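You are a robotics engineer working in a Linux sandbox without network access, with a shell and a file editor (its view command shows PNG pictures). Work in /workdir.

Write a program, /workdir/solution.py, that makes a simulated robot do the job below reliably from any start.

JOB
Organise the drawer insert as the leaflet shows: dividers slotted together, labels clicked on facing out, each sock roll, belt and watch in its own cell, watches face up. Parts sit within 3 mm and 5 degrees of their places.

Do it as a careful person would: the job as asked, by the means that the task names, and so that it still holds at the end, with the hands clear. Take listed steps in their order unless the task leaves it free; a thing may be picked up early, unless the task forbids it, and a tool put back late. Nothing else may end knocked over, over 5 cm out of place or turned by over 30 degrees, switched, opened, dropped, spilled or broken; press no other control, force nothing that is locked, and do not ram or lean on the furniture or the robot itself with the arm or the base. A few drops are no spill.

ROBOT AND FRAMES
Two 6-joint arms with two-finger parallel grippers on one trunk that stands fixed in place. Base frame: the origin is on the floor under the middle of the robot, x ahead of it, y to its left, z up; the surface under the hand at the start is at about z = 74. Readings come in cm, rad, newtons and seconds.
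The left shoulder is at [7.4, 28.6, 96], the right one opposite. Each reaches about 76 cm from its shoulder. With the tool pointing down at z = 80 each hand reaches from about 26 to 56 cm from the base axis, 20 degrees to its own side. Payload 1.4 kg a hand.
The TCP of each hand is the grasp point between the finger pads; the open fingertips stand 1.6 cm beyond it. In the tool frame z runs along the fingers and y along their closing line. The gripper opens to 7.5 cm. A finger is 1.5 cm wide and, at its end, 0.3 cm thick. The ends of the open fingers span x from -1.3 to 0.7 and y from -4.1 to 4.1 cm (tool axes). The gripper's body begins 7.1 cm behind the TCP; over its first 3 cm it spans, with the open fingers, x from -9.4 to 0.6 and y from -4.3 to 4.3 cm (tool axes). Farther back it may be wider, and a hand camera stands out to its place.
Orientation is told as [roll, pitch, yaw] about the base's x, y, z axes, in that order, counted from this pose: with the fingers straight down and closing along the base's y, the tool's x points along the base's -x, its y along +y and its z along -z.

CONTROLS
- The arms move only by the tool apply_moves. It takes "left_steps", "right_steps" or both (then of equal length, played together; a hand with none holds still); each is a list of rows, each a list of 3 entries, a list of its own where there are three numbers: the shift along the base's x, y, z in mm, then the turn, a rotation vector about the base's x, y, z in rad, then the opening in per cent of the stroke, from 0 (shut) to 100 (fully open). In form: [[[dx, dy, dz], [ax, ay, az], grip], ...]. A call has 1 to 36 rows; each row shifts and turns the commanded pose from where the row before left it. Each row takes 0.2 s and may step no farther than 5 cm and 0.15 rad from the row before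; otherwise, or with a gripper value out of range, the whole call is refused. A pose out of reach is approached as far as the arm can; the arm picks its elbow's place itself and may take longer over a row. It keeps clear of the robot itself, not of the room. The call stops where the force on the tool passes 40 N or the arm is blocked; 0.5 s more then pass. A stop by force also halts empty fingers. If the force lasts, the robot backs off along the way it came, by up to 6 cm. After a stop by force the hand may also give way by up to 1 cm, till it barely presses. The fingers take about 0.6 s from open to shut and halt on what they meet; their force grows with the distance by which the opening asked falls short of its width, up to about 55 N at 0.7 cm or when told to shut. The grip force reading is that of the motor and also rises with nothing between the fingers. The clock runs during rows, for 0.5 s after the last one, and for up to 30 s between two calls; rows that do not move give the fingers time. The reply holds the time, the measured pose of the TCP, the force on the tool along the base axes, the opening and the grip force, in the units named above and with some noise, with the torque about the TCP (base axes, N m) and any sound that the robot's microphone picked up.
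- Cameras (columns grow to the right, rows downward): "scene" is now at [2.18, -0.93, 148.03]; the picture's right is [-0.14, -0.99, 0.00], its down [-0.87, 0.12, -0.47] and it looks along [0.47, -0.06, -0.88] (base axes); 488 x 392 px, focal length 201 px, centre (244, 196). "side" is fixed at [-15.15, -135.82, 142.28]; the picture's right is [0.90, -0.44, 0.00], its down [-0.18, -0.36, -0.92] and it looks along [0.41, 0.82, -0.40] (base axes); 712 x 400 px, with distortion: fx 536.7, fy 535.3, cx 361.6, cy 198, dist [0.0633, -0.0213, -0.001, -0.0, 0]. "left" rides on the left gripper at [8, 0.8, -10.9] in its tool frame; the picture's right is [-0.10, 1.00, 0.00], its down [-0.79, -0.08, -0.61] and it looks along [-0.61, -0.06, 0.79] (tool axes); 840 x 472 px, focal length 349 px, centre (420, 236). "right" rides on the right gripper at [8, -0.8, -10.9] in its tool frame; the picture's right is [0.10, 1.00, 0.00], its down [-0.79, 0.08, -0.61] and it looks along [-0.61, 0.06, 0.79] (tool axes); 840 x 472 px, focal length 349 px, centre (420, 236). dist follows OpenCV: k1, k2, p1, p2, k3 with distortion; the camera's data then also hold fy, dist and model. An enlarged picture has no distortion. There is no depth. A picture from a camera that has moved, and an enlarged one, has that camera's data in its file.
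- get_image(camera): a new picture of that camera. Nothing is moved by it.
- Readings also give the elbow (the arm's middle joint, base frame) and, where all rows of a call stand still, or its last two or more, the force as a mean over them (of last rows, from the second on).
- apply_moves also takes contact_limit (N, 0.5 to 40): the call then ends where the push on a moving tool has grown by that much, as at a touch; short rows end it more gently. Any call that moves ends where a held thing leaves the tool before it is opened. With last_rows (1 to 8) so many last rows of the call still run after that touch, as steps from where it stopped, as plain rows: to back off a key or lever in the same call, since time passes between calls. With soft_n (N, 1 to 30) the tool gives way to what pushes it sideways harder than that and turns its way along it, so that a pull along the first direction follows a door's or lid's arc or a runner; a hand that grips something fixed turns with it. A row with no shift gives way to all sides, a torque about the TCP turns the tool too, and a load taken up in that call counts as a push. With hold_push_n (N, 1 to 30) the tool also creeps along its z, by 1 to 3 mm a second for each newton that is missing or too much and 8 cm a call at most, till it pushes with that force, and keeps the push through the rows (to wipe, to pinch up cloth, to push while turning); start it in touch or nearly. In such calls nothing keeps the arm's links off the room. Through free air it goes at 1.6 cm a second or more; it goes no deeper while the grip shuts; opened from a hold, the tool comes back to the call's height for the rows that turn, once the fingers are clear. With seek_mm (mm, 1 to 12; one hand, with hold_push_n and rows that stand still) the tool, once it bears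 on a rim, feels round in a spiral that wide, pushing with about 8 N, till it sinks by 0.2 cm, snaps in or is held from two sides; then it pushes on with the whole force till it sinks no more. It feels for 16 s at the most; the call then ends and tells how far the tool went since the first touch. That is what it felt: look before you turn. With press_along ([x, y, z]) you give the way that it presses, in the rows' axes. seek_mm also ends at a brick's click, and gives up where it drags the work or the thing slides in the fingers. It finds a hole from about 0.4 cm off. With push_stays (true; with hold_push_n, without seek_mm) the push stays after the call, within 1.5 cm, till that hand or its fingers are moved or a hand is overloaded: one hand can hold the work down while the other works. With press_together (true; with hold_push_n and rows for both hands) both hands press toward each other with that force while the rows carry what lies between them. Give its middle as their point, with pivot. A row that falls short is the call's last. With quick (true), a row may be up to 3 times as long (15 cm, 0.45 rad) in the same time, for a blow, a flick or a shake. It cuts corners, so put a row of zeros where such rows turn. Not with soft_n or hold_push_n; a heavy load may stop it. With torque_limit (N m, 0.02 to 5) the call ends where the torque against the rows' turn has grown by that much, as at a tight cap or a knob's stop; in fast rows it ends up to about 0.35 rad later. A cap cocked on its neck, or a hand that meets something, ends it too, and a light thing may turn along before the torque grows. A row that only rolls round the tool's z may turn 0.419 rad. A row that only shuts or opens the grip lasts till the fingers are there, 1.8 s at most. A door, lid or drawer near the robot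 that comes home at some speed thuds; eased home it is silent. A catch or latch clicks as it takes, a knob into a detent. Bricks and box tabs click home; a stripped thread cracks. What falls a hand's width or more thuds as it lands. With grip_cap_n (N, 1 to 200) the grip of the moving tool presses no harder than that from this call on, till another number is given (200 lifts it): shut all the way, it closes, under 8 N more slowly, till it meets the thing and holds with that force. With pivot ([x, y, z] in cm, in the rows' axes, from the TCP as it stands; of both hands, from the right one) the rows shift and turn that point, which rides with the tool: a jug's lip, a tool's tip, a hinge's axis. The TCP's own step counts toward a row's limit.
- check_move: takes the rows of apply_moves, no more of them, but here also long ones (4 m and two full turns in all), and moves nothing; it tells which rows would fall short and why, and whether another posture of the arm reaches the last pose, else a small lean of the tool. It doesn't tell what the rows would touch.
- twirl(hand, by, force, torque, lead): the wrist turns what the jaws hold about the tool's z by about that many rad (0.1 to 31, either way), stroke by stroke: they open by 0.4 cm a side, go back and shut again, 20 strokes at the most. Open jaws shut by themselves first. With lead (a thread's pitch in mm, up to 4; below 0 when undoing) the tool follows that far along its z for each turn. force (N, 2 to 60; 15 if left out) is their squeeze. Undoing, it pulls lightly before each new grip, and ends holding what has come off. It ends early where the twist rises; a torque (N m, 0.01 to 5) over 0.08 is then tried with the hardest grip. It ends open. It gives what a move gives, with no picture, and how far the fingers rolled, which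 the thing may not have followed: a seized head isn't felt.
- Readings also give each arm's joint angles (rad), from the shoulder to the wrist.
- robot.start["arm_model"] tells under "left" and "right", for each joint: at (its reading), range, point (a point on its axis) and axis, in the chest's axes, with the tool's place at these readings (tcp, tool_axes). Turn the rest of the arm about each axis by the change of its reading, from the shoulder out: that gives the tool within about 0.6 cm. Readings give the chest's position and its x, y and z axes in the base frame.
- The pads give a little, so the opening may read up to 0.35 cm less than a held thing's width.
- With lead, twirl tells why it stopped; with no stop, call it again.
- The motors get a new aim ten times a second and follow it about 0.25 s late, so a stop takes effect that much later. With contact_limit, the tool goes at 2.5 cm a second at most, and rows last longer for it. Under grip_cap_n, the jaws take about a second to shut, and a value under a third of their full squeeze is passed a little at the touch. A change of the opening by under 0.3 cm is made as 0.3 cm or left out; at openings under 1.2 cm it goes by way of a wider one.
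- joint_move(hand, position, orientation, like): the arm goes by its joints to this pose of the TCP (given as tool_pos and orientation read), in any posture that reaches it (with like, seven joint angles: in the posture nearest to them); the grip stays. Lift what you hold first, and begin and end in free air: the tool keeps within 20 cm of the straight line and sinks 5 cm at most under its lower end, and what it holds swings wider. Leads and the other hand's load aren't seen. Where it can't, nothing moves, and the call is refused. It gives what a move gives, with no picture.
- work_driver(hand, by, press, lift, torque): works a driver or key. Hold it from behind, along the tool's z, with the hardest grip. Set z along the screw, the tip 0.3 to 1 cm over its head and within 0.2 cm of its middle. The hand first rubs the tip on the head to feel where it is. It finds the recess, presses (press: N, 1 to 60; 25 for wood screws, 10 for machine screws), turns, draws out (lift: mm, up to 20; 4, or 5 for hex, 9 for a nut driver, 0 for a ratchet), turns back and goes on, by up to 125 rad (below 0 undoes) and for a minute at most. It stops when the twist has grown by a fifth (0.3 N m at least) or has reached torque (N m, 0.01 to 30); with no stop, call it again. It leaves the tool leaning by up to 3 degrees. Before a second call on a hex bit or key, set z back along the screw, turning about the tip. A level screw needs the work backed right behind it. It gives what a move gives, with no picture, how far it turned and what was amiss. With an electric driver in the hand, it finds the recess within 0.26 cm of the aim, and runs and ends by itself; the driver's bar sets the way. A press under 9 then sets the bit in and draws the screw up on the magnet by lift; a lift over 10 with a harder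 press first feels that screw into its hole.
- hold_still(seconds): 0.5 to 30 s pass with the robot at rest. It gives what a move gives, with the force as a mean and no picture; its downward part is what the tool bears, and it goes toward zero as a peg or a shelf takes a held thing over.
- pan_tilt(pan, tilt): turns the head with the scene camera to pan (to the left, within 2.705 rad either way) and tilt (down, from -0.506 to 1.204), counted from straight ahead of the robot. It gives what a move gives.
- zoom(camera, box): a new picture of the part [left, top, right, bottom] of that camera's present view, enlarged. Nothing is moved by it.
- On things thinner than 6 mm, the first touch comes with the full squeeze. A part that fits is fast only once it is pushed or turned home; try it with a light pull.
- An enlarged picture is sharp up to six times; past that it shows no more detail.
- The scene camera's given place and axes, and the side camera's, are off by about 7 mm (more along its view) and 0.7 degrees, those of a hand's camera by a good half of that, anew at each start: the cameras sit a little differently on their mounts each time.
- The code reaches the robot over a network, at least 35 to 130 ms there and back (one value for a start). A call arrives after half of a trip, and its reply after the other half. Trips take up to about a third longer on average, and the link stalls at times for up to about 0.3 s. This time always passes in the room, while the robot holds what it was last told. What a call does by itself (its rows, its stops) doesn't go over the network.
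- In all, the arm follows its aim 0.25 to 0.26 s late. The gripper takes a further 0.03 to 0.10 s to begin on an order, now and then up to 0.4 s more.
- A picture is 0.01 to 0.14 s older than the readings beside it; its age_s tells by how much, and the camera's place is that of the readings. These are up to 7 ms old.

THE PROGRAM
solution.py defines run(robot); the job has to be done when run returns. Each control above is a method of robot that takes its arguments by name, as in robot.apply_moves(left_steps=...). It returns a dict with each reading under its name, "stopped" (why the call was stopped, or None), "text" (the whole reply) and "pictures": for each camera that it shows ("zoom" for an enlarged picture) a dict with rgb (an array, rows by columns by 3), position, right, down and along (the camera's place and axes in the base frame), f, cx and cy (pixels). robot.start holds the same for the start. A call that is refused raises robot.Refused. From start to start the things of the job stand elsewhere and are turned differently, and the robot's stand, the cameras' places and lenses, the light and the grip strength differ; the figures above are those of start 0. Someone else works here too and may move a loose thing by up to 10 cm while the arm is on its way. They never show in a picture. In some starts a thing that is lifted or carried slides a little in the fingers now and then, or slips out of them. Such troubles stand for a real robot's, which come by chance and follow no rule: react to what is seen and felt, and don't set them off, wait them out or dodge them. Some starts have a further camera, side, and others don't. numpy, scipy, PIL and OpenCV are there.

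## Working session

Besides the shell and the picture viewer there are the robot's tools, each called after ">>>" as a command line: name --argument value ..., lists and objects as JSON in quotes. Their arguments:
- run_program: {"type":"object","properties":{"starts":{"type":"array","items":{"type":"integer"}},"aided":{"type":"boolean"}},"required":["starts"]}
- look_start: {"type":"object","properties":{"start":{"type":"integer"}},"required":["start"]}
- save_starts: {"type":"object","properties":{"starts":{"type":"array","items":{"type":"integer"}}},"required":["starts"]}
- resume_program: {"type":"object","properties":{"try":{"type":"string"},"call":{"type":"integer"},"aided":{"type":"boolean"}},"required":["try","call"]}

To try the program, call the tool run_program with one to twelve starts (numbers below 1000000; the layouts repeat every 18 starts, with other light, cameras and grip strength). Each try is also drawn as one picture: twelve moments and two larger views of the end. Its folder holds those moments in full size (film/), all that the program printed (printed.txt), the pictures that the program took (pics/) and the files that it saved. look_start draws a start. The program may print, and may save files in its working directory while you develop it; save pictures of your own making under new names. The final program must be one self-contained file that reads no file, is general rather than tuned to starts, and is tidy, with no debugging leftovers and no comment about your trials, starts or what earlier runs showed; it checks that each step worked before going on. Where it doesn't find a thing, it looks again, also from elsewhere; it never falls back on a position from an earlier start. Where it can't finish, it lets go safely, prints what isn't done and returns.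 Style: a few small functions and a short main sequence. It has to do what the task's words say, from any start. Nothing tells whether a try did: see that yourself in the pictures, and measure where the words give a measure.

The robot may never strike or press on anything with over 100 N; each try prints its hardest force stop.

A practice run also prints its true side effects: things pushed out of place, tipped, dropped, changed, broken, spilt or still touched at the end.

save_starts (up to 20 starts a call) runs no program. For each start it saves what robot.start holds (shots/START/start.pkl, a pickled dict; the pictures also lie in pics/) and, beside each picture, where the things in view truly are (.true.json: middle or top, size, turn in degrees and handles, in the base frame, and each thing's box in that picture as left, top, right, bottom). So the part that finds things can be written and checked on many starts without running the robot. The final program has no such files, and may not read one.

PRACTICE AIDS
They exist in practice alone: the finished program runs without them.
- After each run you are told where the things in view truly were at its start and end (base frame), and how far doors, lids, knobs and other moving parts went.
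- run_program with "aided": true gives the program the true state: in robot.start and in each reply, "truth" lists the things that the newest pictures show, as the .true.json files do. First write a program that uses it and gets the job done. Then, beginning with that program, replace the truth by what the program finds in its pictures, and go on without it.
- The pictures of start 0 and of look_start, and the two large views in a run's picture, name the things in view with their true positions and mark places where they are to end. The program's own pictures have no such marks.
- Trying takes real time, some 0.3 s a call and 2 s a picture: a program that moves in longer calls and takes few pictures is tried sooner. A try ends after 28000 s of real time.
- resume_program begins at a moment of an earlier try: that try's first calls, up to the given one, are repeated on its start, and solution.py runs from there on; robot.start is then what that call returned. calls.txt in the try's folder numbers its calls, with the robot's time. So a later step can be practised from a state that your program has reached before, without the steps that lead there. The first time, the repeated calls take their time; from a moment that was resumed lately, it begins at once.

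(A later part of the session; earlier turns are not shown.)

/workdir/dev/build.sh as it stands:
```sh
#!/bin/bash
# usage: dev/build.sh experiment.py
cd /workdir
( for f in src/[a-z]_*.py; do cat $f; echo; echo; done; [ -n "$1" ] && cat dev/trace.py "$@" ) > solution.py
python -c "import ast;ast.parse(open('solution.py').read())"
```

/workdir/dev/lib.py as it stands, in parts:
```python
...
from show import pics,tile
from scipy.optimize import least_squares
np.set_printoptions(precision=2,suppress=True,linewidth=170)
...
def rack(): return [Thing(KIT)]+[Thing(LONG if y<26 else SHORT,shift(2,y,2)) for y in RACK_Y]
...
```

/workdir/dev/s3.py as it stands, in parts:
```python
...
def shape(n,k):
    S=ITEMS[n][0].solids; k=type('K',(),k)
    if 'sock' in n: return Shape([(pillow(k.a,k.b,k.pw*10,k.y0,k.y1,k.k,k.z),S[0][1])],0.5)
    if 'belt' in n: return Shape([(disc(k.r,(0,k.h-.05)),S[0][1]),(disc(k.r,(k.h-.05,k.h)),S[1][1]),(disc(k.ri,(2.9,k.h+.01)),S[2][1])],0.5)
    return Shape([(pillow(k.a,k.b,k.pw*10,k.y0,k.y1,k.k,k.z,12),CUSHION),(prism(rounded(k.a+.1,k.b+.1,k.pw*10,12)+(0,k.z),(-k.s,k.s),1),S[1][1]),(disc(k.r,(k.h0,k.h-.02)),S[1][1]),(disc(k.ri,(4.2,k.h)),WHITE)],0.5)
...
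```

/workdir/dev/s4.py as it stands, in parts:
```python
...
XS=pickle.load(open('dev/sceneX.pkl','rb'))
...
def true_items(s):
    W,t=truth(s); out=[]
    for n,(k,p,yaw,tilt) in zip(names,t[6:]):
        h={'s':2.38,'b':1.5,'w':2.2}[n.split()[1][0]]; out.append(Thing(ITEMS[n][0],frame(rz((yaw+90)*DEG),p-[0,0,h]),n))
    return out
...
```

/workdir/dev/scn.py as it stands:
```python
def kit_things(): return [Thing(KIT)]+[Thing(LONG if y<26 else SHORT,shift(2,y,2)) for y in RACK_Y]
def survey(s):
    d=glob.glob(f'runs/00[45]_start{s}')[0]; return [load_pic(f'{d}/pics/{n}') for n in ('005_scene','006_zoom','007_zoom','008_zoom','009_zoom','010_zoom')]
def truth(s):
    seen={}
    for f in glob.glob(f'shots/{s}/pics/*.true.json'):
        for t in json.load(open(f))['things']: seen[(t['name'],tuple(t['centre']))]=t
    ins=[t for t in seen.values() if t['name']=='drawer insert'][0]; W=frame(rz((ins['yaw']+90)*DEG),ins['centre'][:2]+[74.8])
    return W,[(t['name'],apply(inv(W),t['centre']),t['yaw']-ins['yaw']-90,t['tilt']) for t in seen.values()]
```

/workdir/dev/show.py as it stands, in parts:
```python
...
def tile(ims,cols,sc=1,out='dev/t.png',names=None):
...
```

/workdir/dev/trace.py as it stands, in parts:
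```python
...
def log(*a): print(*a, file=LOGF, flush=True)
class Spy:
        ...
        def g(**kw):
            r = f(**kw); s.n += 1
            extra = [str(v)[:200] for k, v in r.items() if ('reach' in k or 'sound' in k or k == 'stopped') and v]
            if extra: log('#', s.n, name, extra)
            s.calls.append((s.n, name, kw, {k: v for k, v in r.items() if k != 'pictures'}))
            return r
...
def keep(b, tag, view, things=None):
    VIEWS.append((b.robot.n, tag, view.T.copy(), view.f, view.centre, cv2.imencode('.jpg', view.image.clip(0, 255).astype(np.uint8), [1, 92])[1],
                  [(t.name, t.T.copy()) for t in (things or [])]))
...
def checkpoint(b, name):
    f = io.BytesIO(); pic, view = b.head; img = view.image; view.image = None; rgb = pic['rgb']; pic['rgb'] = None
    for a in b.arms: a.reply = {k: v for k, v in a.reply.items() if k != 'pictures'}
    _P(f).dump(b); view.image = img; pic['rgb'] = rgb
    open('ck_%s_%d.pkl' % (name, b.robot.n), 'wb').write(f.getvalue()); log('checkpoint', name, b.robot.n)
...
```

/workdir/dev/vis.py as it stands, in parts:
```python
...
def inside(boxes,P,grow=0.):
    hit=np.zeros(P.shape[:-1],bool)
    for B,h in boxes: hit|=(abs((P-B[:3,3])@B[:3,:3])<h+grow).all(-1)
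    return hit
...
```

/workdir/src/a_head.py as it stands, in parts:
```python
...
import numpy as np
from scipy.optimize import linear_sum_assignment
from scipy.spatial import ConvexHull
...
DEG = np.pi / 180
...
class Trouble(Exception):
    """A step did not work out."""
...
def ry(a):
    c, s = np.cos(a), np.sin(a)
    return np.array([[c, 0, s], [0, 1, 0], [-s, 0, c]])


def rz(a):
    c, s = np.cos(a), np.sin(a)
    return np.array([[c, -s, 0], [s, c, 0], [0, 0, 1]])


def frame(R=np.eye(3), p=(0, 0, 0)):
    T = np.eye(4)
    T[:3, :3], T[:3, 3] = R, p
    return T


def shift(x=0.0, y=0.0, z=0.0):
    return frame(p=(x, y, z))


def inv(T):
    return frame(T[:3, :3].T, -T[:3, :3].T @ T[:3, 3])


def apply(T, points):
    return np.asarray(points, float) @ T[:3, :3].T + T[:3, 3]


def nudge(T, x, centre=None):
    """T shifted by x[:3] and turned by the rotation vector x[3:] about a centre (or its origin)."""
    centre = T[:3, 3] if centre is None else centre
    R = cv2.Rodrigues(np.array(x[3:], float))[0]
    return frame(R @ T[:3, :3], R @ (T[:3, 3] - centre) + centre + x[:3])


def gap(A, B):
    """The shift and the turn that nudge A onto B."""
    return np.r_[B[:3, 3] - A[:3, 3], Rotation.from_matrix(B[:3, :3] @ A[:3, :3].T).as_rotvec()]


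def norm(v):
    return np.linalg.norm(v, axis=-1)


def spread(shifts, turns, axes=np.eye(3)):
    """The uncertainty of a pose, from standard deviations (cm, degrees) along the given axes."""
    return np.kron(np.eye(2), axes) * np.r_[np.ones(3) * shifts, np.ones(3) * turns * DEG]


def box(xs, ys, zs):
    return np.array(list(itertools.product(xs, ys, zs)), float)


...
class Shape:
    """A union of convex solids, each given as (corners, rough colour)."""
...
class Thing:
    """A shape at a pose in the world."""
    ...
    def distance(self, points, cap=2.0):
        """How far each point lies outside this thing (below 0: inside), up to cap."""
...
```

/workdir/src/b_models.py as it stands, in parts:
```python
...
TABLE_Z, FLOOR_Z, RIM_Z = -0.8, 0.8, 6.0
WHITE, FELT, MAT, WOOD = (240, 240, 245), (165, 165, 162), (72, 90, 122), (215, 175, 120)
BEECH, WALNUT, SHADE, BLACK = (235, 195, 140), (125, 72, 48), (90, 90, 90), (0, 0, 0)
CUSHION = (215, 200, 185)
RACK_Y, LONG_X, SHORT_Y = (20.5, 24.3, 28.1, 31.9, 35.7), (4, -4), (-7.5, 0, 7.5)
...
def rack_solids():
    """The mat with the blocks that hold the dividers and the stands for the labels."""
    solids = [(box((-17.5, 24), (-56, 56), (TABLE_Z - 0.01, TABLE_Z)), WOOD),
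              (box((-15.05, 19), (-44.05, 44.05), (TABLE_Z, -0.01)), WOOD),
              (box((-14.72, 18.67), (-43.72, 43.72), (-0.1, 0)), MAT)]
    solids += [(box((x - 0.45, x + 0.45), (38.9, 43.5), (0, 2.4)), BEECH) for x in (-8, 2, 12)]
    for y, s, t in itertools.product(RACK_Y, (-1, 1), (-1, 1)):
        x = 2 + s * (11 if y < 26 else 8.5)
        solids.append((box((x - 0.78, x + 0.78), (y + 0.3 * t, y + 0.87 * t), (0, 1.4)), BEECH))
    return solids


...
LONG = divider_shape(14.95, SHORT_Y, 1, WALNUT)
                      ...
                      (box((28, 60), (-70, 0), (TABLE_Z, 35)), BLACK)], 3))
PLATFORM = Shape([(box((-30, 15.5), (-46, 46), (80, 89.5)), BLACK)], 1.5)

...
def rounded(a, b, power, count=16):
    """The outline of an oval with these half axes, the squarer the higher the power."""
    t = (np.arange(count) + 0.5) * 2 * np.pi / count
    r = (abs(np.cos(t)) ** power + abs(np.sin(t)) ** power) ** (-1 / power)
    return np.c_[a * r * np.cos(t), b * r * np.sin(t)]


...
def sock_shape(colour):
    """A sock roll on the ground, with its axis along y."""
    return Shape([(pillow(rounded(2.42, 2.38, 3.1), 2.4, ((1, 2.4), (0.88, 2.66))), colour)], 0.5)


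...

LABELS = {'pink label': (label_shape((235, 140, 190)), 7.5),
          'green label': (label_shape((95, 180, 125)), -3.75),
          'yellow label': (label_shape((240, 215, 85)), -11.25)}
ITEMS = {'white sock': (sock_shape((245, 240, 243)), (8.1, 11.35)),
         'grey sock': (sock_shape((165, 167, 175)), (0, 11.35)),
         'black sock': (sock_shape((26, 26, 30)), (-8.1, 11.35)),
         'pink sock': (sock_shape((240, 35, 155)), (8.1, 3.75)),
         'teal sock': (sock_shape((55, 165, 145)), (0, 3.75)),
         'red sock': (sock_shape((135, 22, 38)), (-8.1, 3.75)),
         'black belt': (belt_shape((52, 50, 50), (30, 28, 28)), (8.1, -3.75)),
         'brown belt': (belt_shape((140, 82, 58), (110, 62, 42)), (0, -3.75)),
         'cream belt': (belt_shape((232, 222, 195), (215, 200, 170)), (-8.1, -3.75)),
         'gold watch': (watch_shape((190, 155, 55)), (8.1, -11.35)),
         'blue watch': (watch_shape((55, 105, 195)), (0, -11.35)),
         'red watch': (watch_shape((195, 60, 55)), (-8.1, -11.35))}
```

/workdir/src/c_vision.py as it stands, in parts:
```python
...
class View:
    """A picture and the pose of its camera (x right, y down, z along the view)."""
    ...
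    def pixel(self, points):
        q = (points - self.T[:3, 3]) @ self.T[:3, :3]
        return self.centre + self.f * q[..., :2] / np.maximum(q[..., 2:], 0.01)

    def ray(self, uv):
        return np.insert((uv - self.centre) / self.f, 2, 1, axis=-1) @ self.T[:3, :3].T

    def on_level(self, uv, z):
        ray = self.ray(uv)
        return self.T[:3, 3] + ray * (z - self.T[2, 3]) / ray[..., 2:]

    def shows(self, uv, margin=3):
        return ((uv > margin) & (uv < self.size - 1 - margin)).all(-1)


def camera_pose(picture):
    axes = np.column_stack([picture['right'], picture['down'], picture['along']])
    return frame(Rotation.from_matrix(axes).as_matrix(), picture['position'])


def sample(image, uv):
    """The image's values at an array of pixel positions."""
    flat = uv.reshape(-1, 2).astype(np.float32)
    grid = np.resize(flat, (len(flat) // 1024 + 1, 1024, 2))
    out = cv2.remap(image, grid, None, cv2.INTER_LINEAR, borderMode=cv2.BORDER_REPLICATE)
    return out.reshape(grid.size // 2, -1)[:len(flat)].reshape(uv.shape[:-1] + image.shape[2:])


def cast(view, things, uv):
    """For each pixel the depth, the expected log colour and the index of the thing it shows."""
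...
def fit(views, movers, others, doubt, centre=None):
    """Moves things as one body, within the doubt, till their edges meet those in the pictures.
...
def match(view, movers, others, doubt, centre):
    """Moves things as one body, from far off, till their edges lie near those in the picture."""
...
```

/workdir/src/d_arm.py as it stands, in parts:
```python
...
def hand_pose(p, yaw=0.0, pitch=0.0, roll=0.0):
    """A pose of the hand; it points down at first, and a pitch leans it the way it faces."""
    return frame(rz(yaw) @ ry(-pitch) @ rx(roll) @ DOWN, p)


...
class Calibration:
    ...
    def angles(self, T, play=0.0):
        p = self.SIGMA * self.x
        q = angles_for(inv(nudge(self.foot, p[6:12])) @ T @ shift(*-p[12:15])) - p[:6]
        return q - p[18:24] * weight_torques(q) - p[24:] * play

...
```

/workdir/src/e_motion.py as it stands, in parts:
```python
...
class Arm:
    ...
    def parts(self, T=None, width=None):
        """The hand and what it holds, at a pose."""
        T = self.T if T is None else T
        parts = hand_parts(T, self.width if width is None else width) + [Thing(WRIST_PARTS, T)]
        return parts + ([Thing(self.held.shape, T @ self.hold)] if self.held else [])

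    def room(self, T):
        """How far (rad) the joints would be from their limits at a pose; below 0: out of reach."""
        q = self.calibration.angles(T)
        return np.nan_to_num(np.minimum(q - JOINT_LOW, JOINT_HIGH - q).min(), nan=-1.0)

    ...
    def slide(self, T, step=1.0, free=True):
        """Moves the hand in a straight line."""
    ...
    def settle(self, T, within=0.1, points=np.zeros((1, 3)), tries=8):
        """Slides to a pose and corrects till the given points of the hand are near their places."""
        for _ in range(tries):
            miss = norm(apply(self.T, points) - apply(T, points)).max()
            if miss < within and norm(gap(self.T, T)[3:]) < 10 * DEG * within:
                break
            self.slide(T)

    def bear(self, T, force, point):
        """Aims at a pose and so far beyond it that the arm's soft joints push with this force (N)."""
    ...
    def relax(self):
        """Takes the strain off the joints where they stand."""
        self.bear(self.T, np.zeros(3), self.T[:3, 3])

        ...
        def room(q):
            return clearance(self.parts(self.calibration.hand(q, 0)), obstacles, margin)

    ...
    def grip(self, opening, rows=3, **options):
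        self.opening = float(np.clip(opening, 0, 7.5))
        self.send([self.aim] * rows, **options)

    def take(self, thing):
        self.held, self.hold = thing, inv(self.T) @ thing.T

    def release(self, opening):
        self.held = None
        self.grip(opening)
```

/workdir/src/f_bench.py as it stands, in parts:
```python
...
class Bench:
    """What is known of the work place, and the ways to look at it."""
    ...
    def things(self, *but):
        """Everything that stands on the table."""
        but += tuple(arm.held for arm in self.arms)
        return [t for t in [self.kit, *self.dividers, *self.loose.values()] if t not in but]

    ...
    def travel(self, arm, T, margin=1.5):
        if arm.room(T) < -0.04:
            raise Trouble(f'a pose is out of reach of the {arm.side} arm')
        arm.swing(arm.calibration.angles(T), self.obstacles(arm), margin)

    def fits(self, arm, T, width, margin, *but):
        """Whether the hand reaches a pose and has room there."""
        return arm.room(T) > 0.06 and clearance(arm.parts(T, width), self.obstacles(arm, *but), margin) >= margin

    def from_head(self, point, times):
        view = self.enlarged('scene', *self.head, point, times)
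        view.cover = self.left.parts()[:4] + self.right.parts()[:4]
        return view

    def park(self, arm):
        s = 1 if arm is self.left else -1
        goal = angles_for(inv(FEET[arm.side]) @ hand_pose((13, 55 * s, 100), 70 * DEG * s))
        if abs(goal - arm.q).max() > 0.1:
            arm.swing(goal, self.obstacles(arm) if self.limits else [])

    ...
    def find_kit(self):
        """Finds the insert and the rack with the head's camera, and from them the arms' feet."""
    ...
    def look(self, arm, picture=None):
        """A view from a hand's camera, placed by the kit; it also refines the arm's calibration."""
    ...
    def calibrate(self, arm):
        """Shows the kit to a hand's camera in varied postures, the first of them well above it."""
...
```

```bash
cd /workdir; python - <<'E'
s=open('src/b_models.py').read()
s=s.replace("WHITE, FELT, MAT, WOOD = (240, 240, 245), (165, 165, 162), (72, 90, 122), (215, 175, 120)","WHITE, FELT, MAT, WOOD = (242, 248, 254), (165, 165, 163), (64, 73, 89), (138, 111, 79)")
s=s.replace("CUSHION = (215, 200, 185)","CUSHION = (195, 186, 174)")
s=s.replace("(TABLE_Z, -0.01)), WOOD)","(TABLE_Z, -0.01)), BEECH)")
s=s.replace("(235, 195, 140), (125, 72, 48)","(200, 168, 122), (115, 72, 50)")
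for a,b in (("(245, 240, 243)","(242, 248, 254)"),("(165, 167, 175)","(176, 182, 190)"),("(26, 26, 30)","(29, 30, 32)"),("(240, 35, 155)","(238, 55, 170)"),("(55, 165, 145)","(75, 172, 159)"),("(135, 22, 38)","(126, 32, 43)"),
  ("(52, 50, 50), (30, 28, 28)","(46, 46, 45), (24, 23, 22)"),("(140, 82, 58), (110, 62, 42)","(138, 92, 70), (85, 50, 34)"),("(232, 222, 195), (215, 200, 170)","(233, 230, 214), (170, 160, 142)"),
  ("(190, 155, 55)","(175, 140, 62)"),("(55, 105, 195)","(70, 112, 190)"),("(195, 60, 55)","(175, 68, 66)")): s=s.replace(a,b)
open('src/b_models.py','w').write(s)
E
cat > src/c_vision2.py <<'E'
# ---------------------------------------------------------------- finding things by their colours

def tones(colour):
    """Log brightness, log red over green and log blue over green."""
    return np.log(np.add(colour, 12.0)) @ np.array([[1, 3, 0], [1, -3, -3], [1, 0, 3]]) / 3


def mesh(xs, ys):
    return np.stack(np.meshgrid(xs, ys), -1).reshape(-1, 2).astype(float)


def balance(view, things):
    """Gives a view its tones, in the light in which mat, table and felt have their usual colours."""
    uv = mesh(*[np.arange(0, n, 6) for n in view.size])
    paint = np.exp(cast(view, things, uv)[1]) - 12
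    plain = np.min([norm(paint - c) for c in (MAT, WOOD, FELT)], 0) < 1
    gain = np.median(paint[plain] / (sample(view.image, uv[plain]) + 1), 0) if plain.sum() > 30 else 1
    view.tones = tones(view.image * gain).astype(np.float32)
    return view


def unlike(found, expected, shading):
    """How badly tones go with the expected ones, whose brightness is only known so well."""
    miss = found - expected
    return np.minimum((miss[..., 0] / shading) ** 2 + (miss[..., 1:] ** 2).sum(-1)
                      / (0.09 + 0.2 * norm(expected[..., 1:])) ** 2, 9)


def ground(xy):
    """The height of what a thing stands on at these places."""
    x, y = np.moveaxis(np.asarray(xy)[..., :2], -1, 0)
    return np.where((abs(x) < 12) & (abs(y) < 15), FLOOR_Z,
                    np.where((abs(x - 2) < 17.2) & (abs(y) < 44.2), 0, TABLE_Z))


def likeness(view, shape, R, spots):
    """How much more the view looks like this shape at each spot than like what is around it."""
    middle = np.median(spots, 0)
    thing = Thing(shape, frame(R, middle))
    outline = view.pixel(apply(thing.T, shape.corners))
    low, high = outline.min(0), outline.max(0)
    uv = mesh(*np.linspace(1.15 * low - 0.15 * high, 1.15 * high - 0.15 * low, 19).T)
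    cover, view.cover = view.cover, []
    depth, colour, index = cast(view, [thing], uv)
    view.cover, inside = cover, index == 0
    depth[~inside] = np.median(depth[inside])
    points = view.T[:3, 3] + view.ray(uv) * depth[:, None] - middle
    expected = tones(np.exp(colour[inside]) - 12)
    found = sample(view.tones, view.pixel(spots[:, None] + points))
    bare = np.minimum(*[unlike(found, tones(np.multiply(c, 0.85)), 0.45) for c in (MAT, WOOD)])
    shading = np.where(points[inside, 2] > shape.high[:, 2].max() - 0.9, 0.2, 0.55)
    own = np.minimum(bare[:, inside], 5) - unlike(found[:, inside], expected, shading)
    spill = np.minimum(bare[:, ~inside], 5) - unlike(found[:, ~inside], np.median(expected, 0), 0.4)
    return (own.sum(1) - 0.7 * spill.clip(0).sum(1)) / inside.sum()


def item_poses(view, name, xy, turns):
    """The likeness of an item at these places in its best turn, and these turns."""
    spots = np.c_[xy, ground(xy)]
    yaws = np.arange(1 if 'belt' in name else turns) * np.pi / turns
    scores = np.array([likeness(view, ITEMS[name][0], rz(yaw), spots) for yaw in yaws])
    return scores.max(0), yaws[scores.argmax(0)]


def refine_item(view, name, xy, reach):
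    """The best pose of an item within reach of a place, and its likeness."""
    for radius, turns in ((reach, 6), (reach / 3, 18)):
        spots = xy + mesh(*[np.linspace(-radius, radius, 9)] * 2)
        scores, yaws = item_poses(view, name, spots, turns)
        best = scores.argmax()
        xy = spots[best]
    return frame(rz(yaws[best]), np.r_[xy, ground(xy)]), scores[best]


def find_items(view, names, xy):
    """Poses of the named items among these places: the clearest first, and no two in one place."""
    scores, found = {name: item_poses(view, name, xy, 3)[0] for name in names}, {}
    while scores:
        name = max(scores, key=lambda n: scores[n].max())
        T, score = refine_item(view, name, xy[scores.pop(name).argmax()], 0.8)
        found[name] = T, score
        for rest in scores.values():
            rest[norm(xy - T[:2, 3]) < 4] = -9
    return found
E
cat > dev/s5.py <<'E'
__name__='x'; exec(open('dev/s4.py').read())
xy=mesh(np.arange(-16,23,.8),np.arange(-55,-13,.8)); xy=xy[(xy[:,1]<-18)|(xy[:,0]>15)]
E=[];S=[]
for s in range(18):
    P=survey(s); v=balance(View(P[3],XS[s]@camera_pose(P[3])),rack()); t=time.time(); F=find_items(v,list(ITEMS),xy); t=time.time()-t
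    e=[]
    for th in true_items(s):
        x=gap(th.T,F[th.name][0]); e.append((norm(x[:2]),0 if 'belt' in th.name else abs((x[5]/DEG+90)%180-90)))
    e=np.array(e); E.append(e); S.append([F[n][1] for n in ITEMS])
    if e[:,0].max()>0.8: print(s,e[:,0])
print(t); E=np.array(E); print(np.median(E,0).T,E.max(0).T,np.min(S,0),np.median(S,0),sep='\n')
E
python dev/s5.py
```

```text
1 [0.42 0.17 0.09 0.26 0.13 0.09 1.03 0.15 0.14 0.06]
9 [0.89 0.21 0.3  0.5  0.64 1.05 0.14 0.17 0.2  0.07]
14 [0.36 0.2  0.8  0.44 0.42 0.2  0.12 0.15 0.14 0.3 ]
15 [1.03 0.13 0.47 0.5  0.34 0.33 0.03 0.09 0.07 0.2 ]
6.913901090621948
[[0.32 0.15 0.09 0.26 0.16 0.22 0.18 0.14 0.14 0.14]
 [6.   0.   5.   4.   2.   4.   0.   0.   0.   2.  ]]
[[ 1.03  0.55  0.8   0.52  0.64  1.05  1.03  0.28  0.34  0.3 ]
 [14.   10.    7.    6.   10.    9.    0.    0.    0.   11.  ]]
[ 0.72  0.41  1.19  2.45  2.56  2.69 -0.15 -0.07  2.66  0.1   0.85  1.81]
[2.78 1.99 1.96 3.46 4.04 3.32 1.87 0.86 3.18 1.73 2.48 2.61]
```

```bash
cd /workdir; python - <<'E'
s=open('src/c_vision2.py').read()
s=s.replace('''    """Gives a view its tones, in the light in which mat, table and felt have their usual colours."""
    uv = mesh(*[np.arange(0, n, 6) for n in view.size])
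    paint = np.exp(cast(view, things, uv)[1]) - 12
''','''    """Gives a view its tones, in a light set by mat, table and felt, and the tones to be expected."""
    uv = mesh(*[np.arange(0, n, 4) for n in view.size])
    _, colour, index = cast(view, things, uv)
    paint = np.exp(colour) - 12
''')
s=s.replace('''    view.tones = tones(view.image * gain).astype(np.float32)
''','''    view.tones = tones(view.image * gain).astype(np.float32)
    known = np.c_[tones(paint), index < len(things)]
    view.known = known.reshape(-1, (view.size[0] + 3) // 4, 4).astype(np.float32)
''')
s=s.replace('''    found = sample(view.tones, view.pixel(spots[:, None] + points))
    bare = np.minimum(*[unlike(found, tones(np.multiply(c, 0.85)), 0.45) for c in (MAT, WOOD)])
    shading = np.where(points[inside, 2] > shape.high[:, 2].max() - 0.9, 0.2, 0.55)
    own = np.minimum(bare[:, inside], 5) - unlike(found[:, inside], expected, shading)
    spill = np.minimum(bare[:, ~inside], 5) - unlike(found[:, ~inside], np.median(expected, 0), 0.4)
    return (own.sum(1) - 0.7 * spill.clip(0).sum(1)) / inside.sum()
''','''    uv = view.pixel(spots[:, None] + points)
    found, known = sample(view.tones, uv), sample(view.known, uv / 4)
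    bare = np.minimum(unlike(found, known[..., :3] - (0.15, 0, 0), 0.45), 5)
    for colour in (MAT, WOOD):
        bare = np.minimum(bare, unlike(found, tones(colour) - (0.15, 0, 0), 0.45) + 2)
    seen = known[..., 3] * view.shows(uv, 0)
    shading = np.where(points[inside, 2] > shape.high[:, 2].max() - 0.9, 0.22, 0.55)
    own = (bare[:, inside] - unlike(found[:, inside], expected, shading)) * seen[:, inside]
    spill = (bare[:, ~inside] - unlike(found[:, ~inside], np.median(expected, 0), 0.4)).clip(0)
    return (own.sum(1) - 0.7 * (spill * seen[:, ~inside]).sum(1)) / inside.sum()
''')
s+='''

def label_blobs(view, name):
    """The patches of a label's colour that are big enough for it, as pixels; the largest first."""
    a, b = view.tones[..., 1], view.tones[..., 2]
    mask = {'pink label': (a + b > 0.3) & (a > 0.15) & (a < 0.9) & (b < 0.55) & (b > -0.03),
            'green label': (a + b < -0.3) & (a < -0.04) & (b < 0.3 * a),
            'yellow label': (b < -0.27 - 1.2 * a) & (b < -0.3) & (a > -0.08)}[name]
    mask = cv2.morphologyEx(mask.astype(np.uint8), cv2.MORPH_OPEN, np.ones((2, 2)), anchor=(0, 0))
    mask = np.roll(mask, (-1, -1), (0, 1)) if False else mask
    count, index, stats, _ = cv2.connectedComponentsWithStats(cv2.dilate(mask, np.ones((3, 3))))
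    blobs = [np.argwhere((index == k) & (mask > 0))[:, ::-1].astype(float)
             for k in 1 + np.argsort(-stats[1:, cv2.CC_STAT_AREA])[:6]]
    scale = [view.f / norm(view.on_level(uv.mean(0), 1) - view.T[:3, 3]) for uv in blobs]
    return [uv for uv, s in zip(blobs, scale) if 1.5 < len(uv) / s ** 2 < 24]


def fit_label(views, name, point, others):
    """The pose of the label near a point, from its outlines in these views; and how well it fits."""
    ways = rounded(1, 1, 2, 24)
    shape, seen = LABELS[name][0], []
    for view in views:
        blobs = [uv for uv in label_blobs(view, name)
                 if norm(view.on_level(uv.mean(0), point[2]) - point) < 4]
        if blobs:
            seen.append((view, (np.vstack(blobs) @ ways.T).max(0) + 0.5))
    if len(seen) < 2:
        return None, 0.0
    corners = shape.corners[ConvexHull(shape.corners).vertices]

    def misses(x, T):
        points = apply(nudge(T, x), corners)
        over = np.concatenate([(view.pixel(points) @ ways.T).max(0) - far for view, far in seen])
        return np.where(over > 0, 0.6 * over, over)

    guesses = []
    for R in Rotation.create_group('O').as_matrix():
        best = least_squares(misses, np.zeros(6), loss='soft_l1', max_nfev=20, args=[frame(R, point)])
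        T = nudge(frame(R, point), best.x)
        if all(norm(gap(T, other)[3:]) > 0.3 for _, other in guesses):
            guesses.append((best.cost, T))
    results = []
    for cost, T in sorted(guesses, key=lambda g: g[0])[:3]:
        label = Thing(shape, T)
        share = fit([view for view, _ in seen], [label], others, spread(0.08, 2))[0]
        results.append((share - 0.1 * np.log(cost + 10), share, label.T))
    _, share, T = max(results, key=lambda r: r[0])
    return T, share
'''
s=s.replace('''    mask = cv2.morphologyEx(mask.astype(np.uint8), cv2.MORPH_OPEN, np.ones((2, 2)), anchor=(0, 0))
    mask = np.roll(mask, (-1, -1), (0, 1)) if False else mask
''','''    mask = cv2.medianBlur(mask.astype(np.uint8), 3)
''')
open('src/c_vision2.py','w').write(s)
s=open('src/a_head.py').read()
s=s.replace("import linear_sum_assignment","import least_squares"); open('src/a_head.py','w').write(s)
s=open('src/b_models.py').read()
s=s.replace("(80, 89.5)), BLACK)","(80, 89.5)), (42, 43, 46))").replace("(235, 140, 190)","(225, 138, 170)").replace("(95, 180, 125)","(86, 150, 106)").replace("(240, 215, 85)","(228, 200, 80)")
open('src/b_models.py','w').write(s)
E
python dev/s5.py; cat > dev/s6.py <<'E'
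__name__='x'; exec(open('dev/s4.py').read())
for s in range(18):
    P=survey(s); v=balance(View(P[2],XS[s]@camera_pose(P[2])),rack()); print(s,end=' ')
    for n in LABELS: print([(v.on_level(b.mean(0),1)[:2].round().astype(int).tolist(),len(b)) for b in label_blobs(v,n)],end=' ')
    print()
Z=pickle.load(open('dev/z8.pkl','rb')); V=[balance(z[2],rack()) for z in Z[:9]]; TT=pickle.load(open('dev/labT.pkl','rb'))
for n,ids in (('green',(0,1,2)),('green',(0,1)),('pink',(5,6)),('yellow',(7,8))):
    t=time.time(); T,sh=fit_label([V[i] for i in ids],n+' label',TT[n][:3,3]+[.4,-.4,0],rack()); x=gap(TT[n],T); print(n,round(sh,2),x[:3],x[3:]/DEG,round(time.time()-t,1))
E
python dev/s6.py
```

```text
1 [0.42 0.17 0.11 0.2  0.13 0.14 0.98 0.11 0.14 0.06]
14 [19.04 19.56  0.8   0.45  0.42  0.2   0.07  0.15  0.14  0.24]
15 [1.03 0.2  0.47 0.5  0.34 0.24 0.03 0.07 0.07 0.27]
10.630754709243774
[[0.29 0.16 0.1  0.21 0.16 0.22 0.17 0.12 0.14 0.13]
 [5.   0.   6.   4.   2.   6.   0.   0.   0.   2.  ]]
[[19.04 19.56  0.8   0.5   0.64  0.57  0.98  0.28  0.34  0.27]
 [14.   10.    7.   14.   10.   11.    0.    0.    0.   11.  ]]
[0.76 0.66 1.48 2.52 2.64 2.88 0.25 1.55 3.38 0.23 1.15 2.47]
[2.93 2.29 2.12 3.58 4.14 3.42 2.5  2.47 3.86 2.13 2.64 3.14]
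0 [([18, 36], 683)] [([-2, 43], 754)] [([6, 39], 782)] 
1 [([10, 40], 894)] [([-15, 32], 1069)] [([16, 39], 495)] 
2 [([8, 45], 651)] [([-14, 41], 883)] [([3, 42], 522)] 
3 [([9, 45], 553)] [([-16, 40], 1315)] [([3, 42], 528)] 
4 [([11, 45], 533)] [([-15, 31], 830)] [([16, 43], 525)] 
5 [([15, 40], 610)] [([-18, 40], 913)] [([7, 42], 1031)] 
6 [([19, 42], 465)] [([-5, 42], 1263)] [([8, 40], 536)] 
7 [([17, 45], 791)] [([-12, 44], 1169)] [([18, 38], 113)] 
8 [([9, 40], 1116)] [([-5, 42], 918)] [([18, 35], 225)] 
9 [([16, 39], 110)] [([-3, 43], 978)] [] 
10 [([8, 41], 746)] [([-16, 39], 817)] [([3, 42], 452)] 
11 [([8, 40], 475)] [([-12, 41], 1091)] [([2, 45], 669)] 
12 [([4, 38], 250)] [([-12, 41], 841), ([17, 41], 230)] [([16, 41], 499)] 
13 [([8, 40], 639)] [([-12, 40], 1301)] [([3, 42], 560)] 
14 [([9, 41], 193)] [([-10, 39], 848)] [] 
15 [([7, 44], 371)] [([-16, 42], 826)] [] 
16 [([8, 43], 707)] [([-4, 42], 620)] [([15, 45], 366)] 
17 [([21, 43], 229)] [([-13, 30], 916)] [([2, 45], 530)] 
green 0.78 [-0.02  0.02  0.  ] [ 0.94  0.89 -0.15] 0.8
green 0.83 [-0.01  0.03 -0.01] [ 1.07  1.01 -0.11] 0.5
pink 0.37 [-0.36 -1.62 -0.62] [ 21.62  18.86 172.21] 0.6
yellow 0.91 [ 0.01 -0.03 -0.  ] [-0.67 -0.26  0.23] 0.6
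```

```bash
cd /workdir; cat > dev/s7.py <<'E'
__name__='x'; exec(open('dev/s4.py').read())
ims=[]
def crop(v,p,r,n):
    im=v.image.clip(0,255).astype(np.uint8).copy(); u=np.clip(v.pixel(np.array(p,float)).astype(int),r,v.size-r)
    im=cv2.resize(im[u[1]-r:u[1]+r,u[0]-r:u[0]+r],(300,300),interpolation=cv2.INTER_CUBIC)
    for b in label_blobs(v,n):
        m=np.zeros(v.image.shape[:2],np.uint8); m[b[:,1].astype(int),b[:,0].astype(int)]=1
        cv2.drawContours(im,cv2.findContours(cv2.resize(m[u[1]-r:u[1]+r,u[0]-r:u[0]+r],(300,300),interpolation=0),1,1)[0],-1,(255,0,0),1)
    return im
for s,p,n in ((9,(3,42,2),'yellow'),(9,(16,39,1),'pink'),(14,(3,42,2),'yellow'),(15,(15,40,1),'yellow')):
    P=survey(s); v=balance(View(P[2],XS[s]@camera_pose(P[2])),rack()); ims.append(crop(v,p,60,n+' label'))
Z=pickle.load(open('dev/z8.pkl','rb'))
for i in (5,6): ims.append(crop(balance(Z[i][2],rack()),(6.4,39.9,1),70,'pink label'))
tile(ims,6)
E
python dev/s7.py
```

```text
(no output)
```

View /workdir/dev/t.png

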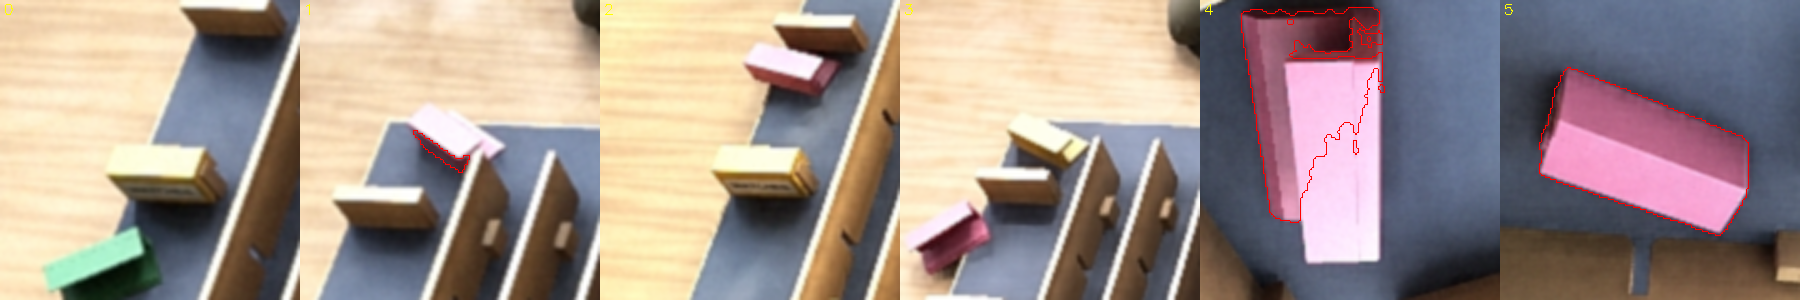

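```bash
cd /workdir; python - <<'E'
s=open('src/c_vision2.py').read()
s=s.replace('''    gain = np.median(paint[plain] / (sample(view.image, uv[plain]) + 1), 0) if plain.sum() > 30 else 1
    view.tones = tones(view.image * gain).astype(np.float32)
''','''    image = view.image + 0.014 * (view.image - 185).clip(0) ** 2      # undoes the highlights' fading
    gain = np.median(paint[plain] / (sample(image, uv[plain]) + 1), 0) if plain.sum() > 30 else 1
    view.tones = tones(np.minimum(image * gain, 330)).astype(np.float32)
''')
a=s.index('def find_items'); b=s.index('def label_blobs')
s=s[:a]+'''def find_items(view, names, xy):
    """Poses and likenesses of the named items among these places, no two in one place."""
    scores, spots = np.array([item_poses(view, name, xy, 2)[0] for name in names]), []
    for _ in range(len(names) + 2):
        spots.append(xy[scores.max(0).argmax()])
        scores[:, norm(xy - spots[-1]) < 4.2] = -9
    near = mesh(*[(-0.6, 0, 0.6)] * 2)
    table = [item_poses(view, name, np.vstack([p + near for p in spots]), 4)[0].reshape(-1, 9).max(1)
             for name in names]
    chosen = linear_sum_assignment(table, maximize=True)[1]
    return {name: refine_item(view, name, spots[k], 1.2) for name, k in zip(names, chosen)}


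'''+s[b:]
s=s.replace("(a + b > 0.3) & (a > 0.15) & (a < 0.9)","(a + b > 0.25) & (a > 0.12) & (a < 1.0)")
open('src/c_vision2.py','w').write(s)
s=open('src/a_head.py').read()
s=s.replace("import least_squares","import least_squares, linear_sum_assignment"); open('src/a_head.py','w').write(s)
s=open('src/b_models.py').read()
s=s.replace("sock_shape((242, 248, 254))","sock_shape((285, 290, 297))").replace("(238, 55, 170)","(275, 57, 175)").replace("(233, 230, 214)","(265, 258, 232)").replace("(176, 182, 190)","(180, 186, 194)")
open('src/b_models.py','w').write(s)
E
python dev/s5.py; python dev/s6.py
```

```text
1 [0.43 0.16 9.96 0.22 0.07 0.12 9.39 0.13 0.15 0.03]
6 [0.3  0.1  0.1  0.22 0.36 0.1  0.22 0.1  0.14 6.77]
9 [0.92 0.22 0.32 0.71 0.51 0.64 0.1  0.2  0.2  0.14]
14 [0.36 0.2  0.8  0.61 0.41 0.2  0.1  0.14 0.1  0.14]
8.434624433517456
[[0.36 0.17 0.1  0.25 0.18 0.2  0.14 0.1  0.14 0.14]
 [6.   0.   6.   4.   2.   4.   0.   0.   0.   2.  ]]
[[ 0.92  0.5   9.96  0.71  0.51  0.64  9.39  0.28  0.29  6.77]
 [14.    8.   46.    6.    9.   11.    0.    0.    0.   52.  ]]
[ 0.8   0.54  1.47  2.67  2.73  2.83 -0.48  1.53  3.35  0.19  1.13  2.22]
[2.6  1.95 2.11 3.49 4.07 3.41 2.48 2.44 3.66 1.84 2.52 2.97]
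0 [([18, 36], 740)] [([-2, 43], 754)] [([6, 39], 782)] 
1 [([10, 40], 948)] [([-15, 32], 1069)] [([16, 39], 547)] 
2 [([8, 45], 663)] [([-14, 41], 883)] [([3, 42], 515)] 
3 [([9, 45], 628)] [([-16, 40], 1320)] [([3, 42], 578), ([-7, 42], 204)] 
4 [([11, 45], 544)] [([-15, 31], 830)] [([16, 43], 524)] 
5 [([15, 40], 637)] [([-18, 40], 913)] [([7, 42], 1014)] 
6 [([19, 42], 516)] [([-5, 42], 1265)] [([8, 40], 544)] 
7 [([17, 45], 871)] [([-12, 44], 1186)] [([20, 39], 334), ([-7, 42], 228)] 
8 [([9, 40], 1131)] [([-5, 42], 963)] [([19, 35], 385)] 
9 [([16, 39], 108)] [([-3, 43], 1035)] [([3, 44], 108), ([2, 41], 76)] 
10 [([8, 41], 768)] [([-16, 39], 817)] [([3, 42], 444)] 
11 [([8, 41], 796)] [([-12, 41], 1091)] [([2, 45], 617)] 
12 [([5, 39], 579)] [([-12, 41], 841), ([17, 41], 210), ([-7, 42], 133), ([13, 42], 85)] [([16, 41], 621)] 
13 [([8, 40], 777)] [([-12, 40], 1302)] [([3, 42], 594), ([-7, 42], 169)] 
14 [([9, 41], 254)] [([-10, 39], 827), ([-18, 47], 265)] [([-5, 61], 433), ([5, 60], 370)] 
15 [([8, 44], 402)] [([-16, 42], 855)] [([15, 40], 64)] 
16 [([8, 43], 725)] [([-4, 42], 621)] [([15, 45], 333)] 
17 [([21, 43], 279)] [([-13, 30], 910)] [([2, 45], 636), ([-7, 42], 134)] 
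green 0.78 [-0.02  0.02  0.  ] [ 0.94  0.89 -0.14] 0.9
green 0.83 [-0.01  0.03 -0.01] [ 1.16  0.95 -0.1 ] 0.5
pink 0.92 [ 0.01  0.01 -0.  ] [ 0.99 -0.41 -0.02] 0.6
yellow 0.91 [ 0.02 -0.03  0.01] [-0.8  -0.44  0.35] 0.5
```

```bash
cd /workdir; python - <<'E'
s=open('src/f_bench.py').read()
s+='''
    def inspect(self, arm, point, count=1, back=7.5):
        """Views of a point from a hand's camera: a steep one first, then from other sides."""
        point = np.array(point, float)
        poses = [hand_pose(point, yaw * DEG, pitch * DEG) @ shift(z=-back)
                 for yaw in range(-150, 151, 15) for pitch in (-20, -10, 0, 10, 20, 32, 45)]
        poses = [T for T in poses if arm.room(T) > 0.1]
        eyes = np.array([(T @ arm.calibration.mount)[:3, 3] - point for T in poses]).reshape(-1, 3)
        eyes /= norm(eyes)[:, None]
        merit = eyes[:, 2] - [0.03 * abs(arm.calibration.angles(T) - arm.q).max() for T in poses]
        apart, views = np.full(len(poses), 0.6), []
        for _ in range(count):
            for k in np.argsort(-merit - 1.5 * apart):
                sight = point + np.outer(np.arange(3.5, back + 10, 0.3), eyes[k])
                if (self.fits(arm, poses[k], 7.5, 1.5)
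                        and all(t.distance(sight).min() > 0.3 for t in [self.kit] + self.limits)):
                    self.travel(arm, poses[k])
                    views.append(balance(self.look(arm), self.things() + self.limits[1:]))
                    apart = np.minimum(apart, norm(eyes - eyes[k]))
                    break
        return views
'''
open('src/f_bench.py','w').write(s)
E
cat > src/g_dividers.py <<'E'
# ---------------------------------------------------------------- dividers

def divider_grasp(bench, divider, place):
    """The hand's pose on a divider, as upright and as near its middle as the reach allows."""
    arm = bench.left
    options = itertools.product((0, 10, 17, 24, 30, 36),
                                (-1.8, 1.8, -5.5) if divider.shape is LONG else (0, -1.5, -6.5))
    for lean, x in sorted(options, key=lambda o: abs(o[0] - 11) + 4 * abs(o[1])):
        grasp = hand_pose((x, 0, 1.7), 0, lean * DEG)
        if (all(arm.room(shift(z=z) @ T @ grasp) > 0.12 for T in (divider.T, place) for z in (0, 7))
                and bench.fits(arm, divider.T @ grasp, 2.4, 0.3, divider)
                and bench.fits(arm, place @ grasp, 1.4, 0.2, divider)):
            return grasp
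    raise Trouble('a divider cannot be reached')


def measure_divider(bench, divider):
    """Checks a divider over or in the insert with the idle hand's and the head's cameras.

    Its pose is changed only where another one, in the same plane, fits the pictures clearly better.
    """
    views = [bench.look(bench.right), bench.from_head(divider.T[:3, 3], 3.5)]
    views[0].cover += bench.left.parts()[:4]
    others, axes, results = bench.things(divider), divider.T[:3, :3], []
    for far in (0, 1, 1, 1, 1):
        trial = Thing(divider.shape, divider.T)
        if far:
            match(views[0], [trial], others, spread([0.6, 0.02, 0.6], [0.1, 3, 0.1], axes), trial.T[:3, 3])
        share = fit(views, [trial], others, spread([0.1, 0.05, 0.1], [0.1, 0.4, 0.15], axes))[0]
        results.append((share - 0.1 * far, trial.T))
        if results[0][0] > 0.72:
            break
    log('  measure', [(round(s, 2), gap(divider.T, T)[:3], gap(divider.T, T)[3:] / DEG) for s, T in results[:1] + [max(results, key=lambda r: r[0])][:len(results) - 1]])
    share, divider.T = max(results, key=lambda r: r[0])
    return share


def pick_divider(bench, divider, place):
    arm, grasp = bench.left, divider_grasp(bench, divider, place)
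    arm.grip(2.4, 1)
    bench.travel(arm, shift(z=7) @ divider.T @ grasp)
    bench.look(arm)
    arm.settle(shift(z=2.5) @ divider.T @ grasp, 0.2)
    arm.settle(divider.T @ grasp, 0.12)
    arm.grip(0)
    x = gap(inv(grasp), inv(arm.T) @ divider.T)
    divider.T = arm.T @ nudge(inv(grasp), x * [1, 0, 1, 0, 1, 0])
    arm.take(divider)
    log('picked', arm.width, grasp[0, 3], round(np.arcsin(grasp[0, 2]) / DEG))
    arm.slide(shift(z=8) @ arm.T, 1.5)


def slot_divider(bench, divider, place):
    """Dips one end under the rim, finds the wall with it, levels out and slides down the slots."""
    arm, half = bench.left, divider.shape.high[0, 0]
    ends = apply(arm.hold, [(-half, 0, -2), (half, 0, -2)])

    def pose(along, height, tilt=0.0):
        corner = shift(half + along, 0, height - FLOOR_Z - 2) @ frame(ry(tilt))
        return place @ corner @ shift(-half, 0, 2) @ inv(arm.hold)

    def show(tag):
        log('  ', tag, apply(inv(place) @ arm.T, ends).ravel() + [half, 0, 2.8, -half, 0, 2.8], arm.width)

    def sinks_to(height):
        arm.slide(pose(0, height), 0.4, False)
        show(height)
        return apply(arm.T, ends)[:, 2].max() < height + 0.45

    tilt = 0.75 / half
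    arm.settle(pose(-0.7, 7, tilt), 0.25, ends)
    arm.settle(pose(-0.7, 5.3, tilt), 0.2, ends)
    arm.slide(pose(0.4, 5.4, tilt), 0.4, False); show('c')
    arm.slide(pose(0.4, 5.4), 0.4, False)
    arm.settle(pose(0, 5.3), 0.13, ends); show('e')
    if not all(sinks_to(height) for height in (4.2, 3.2, 2.0, FLOOR_Z)):
        arm.relax()
        return False
    arm.bear(pose(0, FLOOR_Z), (0, 0, -8), divider.T[:3, 3])
    arm.relax(); show('relaxed')
    return True


def fit_divider(bench, divider, place):
    arm = bench.left
    pick_divider(bench, divider, place)
    bench.travel(arm, shift(z=7) @ place @ inv(arm.hold))
    for _ in range(4):
        bench.look(arm)
        measure_divider(bench, divider)
        arm.take(divider)
        if slot_divider(bench, divider, place):
            break
        arm.slide(shift(z=7) @ place @ inv(arm.hold))
    else:
        raise Trouble('a divider does not go into its slots')
    arm.release(1.4)
    arm.slide(shift(z=6) @ arm.T)
    divider.T = place
    measure_divider(bench, divider)
    divider.T = place


def fit_dividers(bench):
    places = [frame(rz(-90 * DEG), (x, 0, FLOOR_Z + 2)) for x in LONG_X]
    places += [shift(0, y, FLOOR_Z + 2) for y in SHORT_Y]
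    bench.right.grip(0, 1)
    bench.travel(bench.right, hand_pose((-6, -23, 24), 75 * DEG, 41 * DEG))
    for divider, place in zip(bench.dividers, places):
        fit_divider(bench, divider, place)
E
cat > dev/x4.py <<'E'
@traced
def run(robot):
    b = Bench(robot)
    for arm in b.arms: b.park(arm)
    for v in b.find_kit(): keep(b, 'scene', v)
    b.loose['items'] = Thing(Shape([(box((-17, 22), (-52, -17), (0, 4.8)), BLACK)], 3))
    b.from_head((2, -35, 2), 3.5); b.from_head((2, 38, 1), 3.5)
    b.calibrate(b.right)
    log('ITEMS')
    for p in ((-8, -26, 3), (-8, -42, 3), (5, -42, 3), (15, -42, 3), (15, -24, 3), (5, -26, 3)):
        for v in b.inspect(b.right, p, 1, 14): keep(b, 'items', v)
    b.park(b.right); b.calibrate(b.left)
    checkpoint(b, 'cal')
    try: fit_dividers(b)
    except Trouble as e: print(e); log(traceback.format_exc()); return
    checkpoint(b, 'div')
    a = b.left; a.grip(7.5, 1); V = []
    for p in ((-11, 38, 1), (2, 40, 1), (15, 39, 1)):
        V += b.inspect(a, p, 1, 14)
    for v in V: keep(b, 'labels', v)
    for n in LABELS:
        blobs = sorted([(len(uv) / v.f ** 2 * norm(v.on_level(uv.mean(0), 1) - v.T[:3, 3]) ** 2, tuple(v.on_level(uv.mean(0), 1))) for v in V for uv in label_blobs(v, n)])[::-1]
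        blobs = [x for x in blobs if x[1][1] > 17 and x[1][0] < 25]
        log(n, [(round(s), np.round(p[:2])) for s, p in blobs])
        if not blobs: continue
        p = np.array(blobs[0][1]); vs = b.inspect(a, p, 3)
        T, share = fit_label(vs, n, p, b.things())
        if T is not None: b.loose[n] = Thing(LABELS[n][0], T, n); log('LABEL', n, round(share, 2), T[:3, 3], T[:3, 0], T[:3, 2])
        for v in vs: keep(b, n, v, b.loose.values())
    checkpoint(b, 'lab')
E
dev/build.sh dev/x4.py
```

```text
(no output)
```

>>> run_program --starts '[18,30]'

```text
start 18: the program ran to its end; ended at 568 s after 268 calls; force stops 0; side effects: none; picture: runs/015_start18/film.png
truly, at the start (base frame, cm): drawer insert middle [35.5, -4.0, 78.0], turned -90.0 degrees; long divider middle [37.5, 16.5, 76.8], turned 0.0 degrees; long divider middle [37.5, 20.3, 76.8], turned 0.0 degrees; short divider middle [37.5, 24.1, 76.8], turned 0.0 degrees; short divider middle [37.5, 27.9, 76.8], turned 0.0 degrees; short divider middle [37.5, 31.7, 76.8], turned 0.0 degrees; sock roll middle [41.9, -26.0, 77.2], turned -96.0 degrees; sock roll middle [24.5, -34.8, 77.2], turned -90.0 degrees; sock roll middle [41.9, -43.6, 77.2], turned -84.0 degrees; sock roll middle [33.2, -26.0, 77.2], turned -96.0 degrees; sock roll middle [50.6, -30.6, 77.2], turned 127.0 degrees; sock roll middle [33.8, -45.8, 77.2], turned -98.0 degrees; coiled belt middle [50.6, -43.6, 76.3], turned -90.0 degrees; coiled belt middle [24.5, -26.0, 76.3], turned 20.0 degrees; coiled belt middle [33.2, -34.8, 76.3], turned 130.0 degrees; padded watch middle [53.0, -53.6, 76.2], turned 159.0 degrees
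truly, at the end (base frame, cm): drawer insert middle [35.5, -4.0, 78.0], turned -90.0 degrees; long divider middle [39.5, -4.0, 77.6], turned -90.0 degrees; long divider middle [31.5, -4.0, 77.6], turned -90.0 degrees; short divider middle [35.5, -11.5, 77.6], turned 0.0 degrees; short divider middle [35.4, -4.0, 77.6], turned 0.0 degrees; short divider middle [35.4, 3.5, 77.6], turned 0.0 degrees; sock roll middle [41.9, -26.0, 77.2], turned -96.0 degrees; sock roll middle [24.5, -34.8, 77.2], turned -90.0 degrees; sock roll middle [41.9, -43.6, 77.2], turned -84.0 degrees; sock roll middle [33.2, -26.0, 77.2], turned -96.0 degrees; sock roll middle [50.6, -30.6, 77.2], turned 127.0 degrees; sock roll middle [33.8, -45.8, 77.2], turned -98.0 degrees; coiled belt middle [50.6, -43.6, 76.3], turned -90.0 degrees; coiled belt middle [24.5, -26.0, 76.3], turned 20.0 degrees; coiled belt middle [33.2, -34.8, 76.3], turned 130.0 degrees; padded watch middle [53.0, -53.6, 76.2], turned 159.0 degrees

start 30: the program ran to its end; ended at 70 s after 28 calls; force stops 0; side effects: none; picture: runs/015_start30/film.png
truly, at the start (base frame, cm): drawer insert middle [50.4, -3.5, 78.0], turned -92.0 degrees; long divider middle [53.0, 17.0, 76.8], turned -2.0 degrees; long divider middle [53.1, 20.8, 76.8], turned -2.0 degrees; short divider middle [53.2, 24.6, 76.8], turned -2.0 degrees; short divider middle [53.4, 28.4, 76.8], turned -2.0 degrees; short divider middle [53.5, 32.2, 76.8], turned -2.0 degrees; sock roll middle [56.2, -25.6, 77.2], turned -98.0 degrees; sock roll middle [38.6, -33.9, 77.2], turned -92.0 degrees; sock roll middle [55.7, -43.2, 77.2], turned -86.0 degrees; sock roll middle [47.5, -25.4, 77.2], turned -98.0 degrees;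 sock roll middle [64.7, -34.7, 77.2], turned -92.0 degrees; sock roll middle [47.0, -43.0, 77.2], turned -86.0 degrees; coiled belt middle [61.1, -52.8, 75.5], turned 11.0 degrees; coiled belt middle [35.9, -25.7, 76.3], turned 85.0 degrees; coiled belt middle [47.3, -34.2, 76.3], turned 128.0 degrees; padded watch middle [64.9, -25.9, 77.0], turned -92.0 degrees
truly, at the end (base frame, cm): drawer insert middle [50.4, -3.5, 78.0], turned -92.0 degrees; long divider middle [53.0, 17.0, 76.8], turned -2.0 degrees; long divider middle [53.1, 20.8, 76.8], turned -2.0 degrees; short divider middle [53.2, 24.6, 76.8], turned -2.0 degrees; short divider middle [53.4, 28.4, 76.8], turned -2.0 degrees; short divider middle [53.5, 32.2, 76.8], turned -2.0 degrees; sock roll middle [56.2, -25.6, 77.2], turned -98.0 degrees; sock roll middle [38.6, -33.9, 77.2], turned -92.0 degrees; sock roll middle [55.7, -43.2, 77.2], turned -86.0 degrees; sock roll middle [47.5, -25.4, 77.2], turned -98.0 degrees; sock roll middle [64.7, -34.7, 77.2], turned -92.0 degrees; sock roll middle [47.0, -43.0, 77.2], turned -86.0 degrees; coiled belt middle [61.1, -52.8, 75.5], turned 11.0 degrees; coiled belt middle [35.9, -25.7, 76.3], turned 85.0 degrees; coiled belt middle [47.3, -34.2, 76.3], turned 128.0 degrees; padded watch middle [64.9, -25.9, 77.0], turned -92.0 degrees
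Traceback (most recent call last):
  File "solution.py", line 1183, in run
    try: body(spy)
         ~~~~^^^^^
  File "solution.py", line 1194, in run
    b.calibrate(b.right)
    ~~~~~~~~~~~^^^^^^^^^
  File "solution.py", line 986, in calibrate
    raise Trouble(f'the {arm.side} arm could not be calibrated')
<run_path>.Trouble: the right arm could not be calibrated
```

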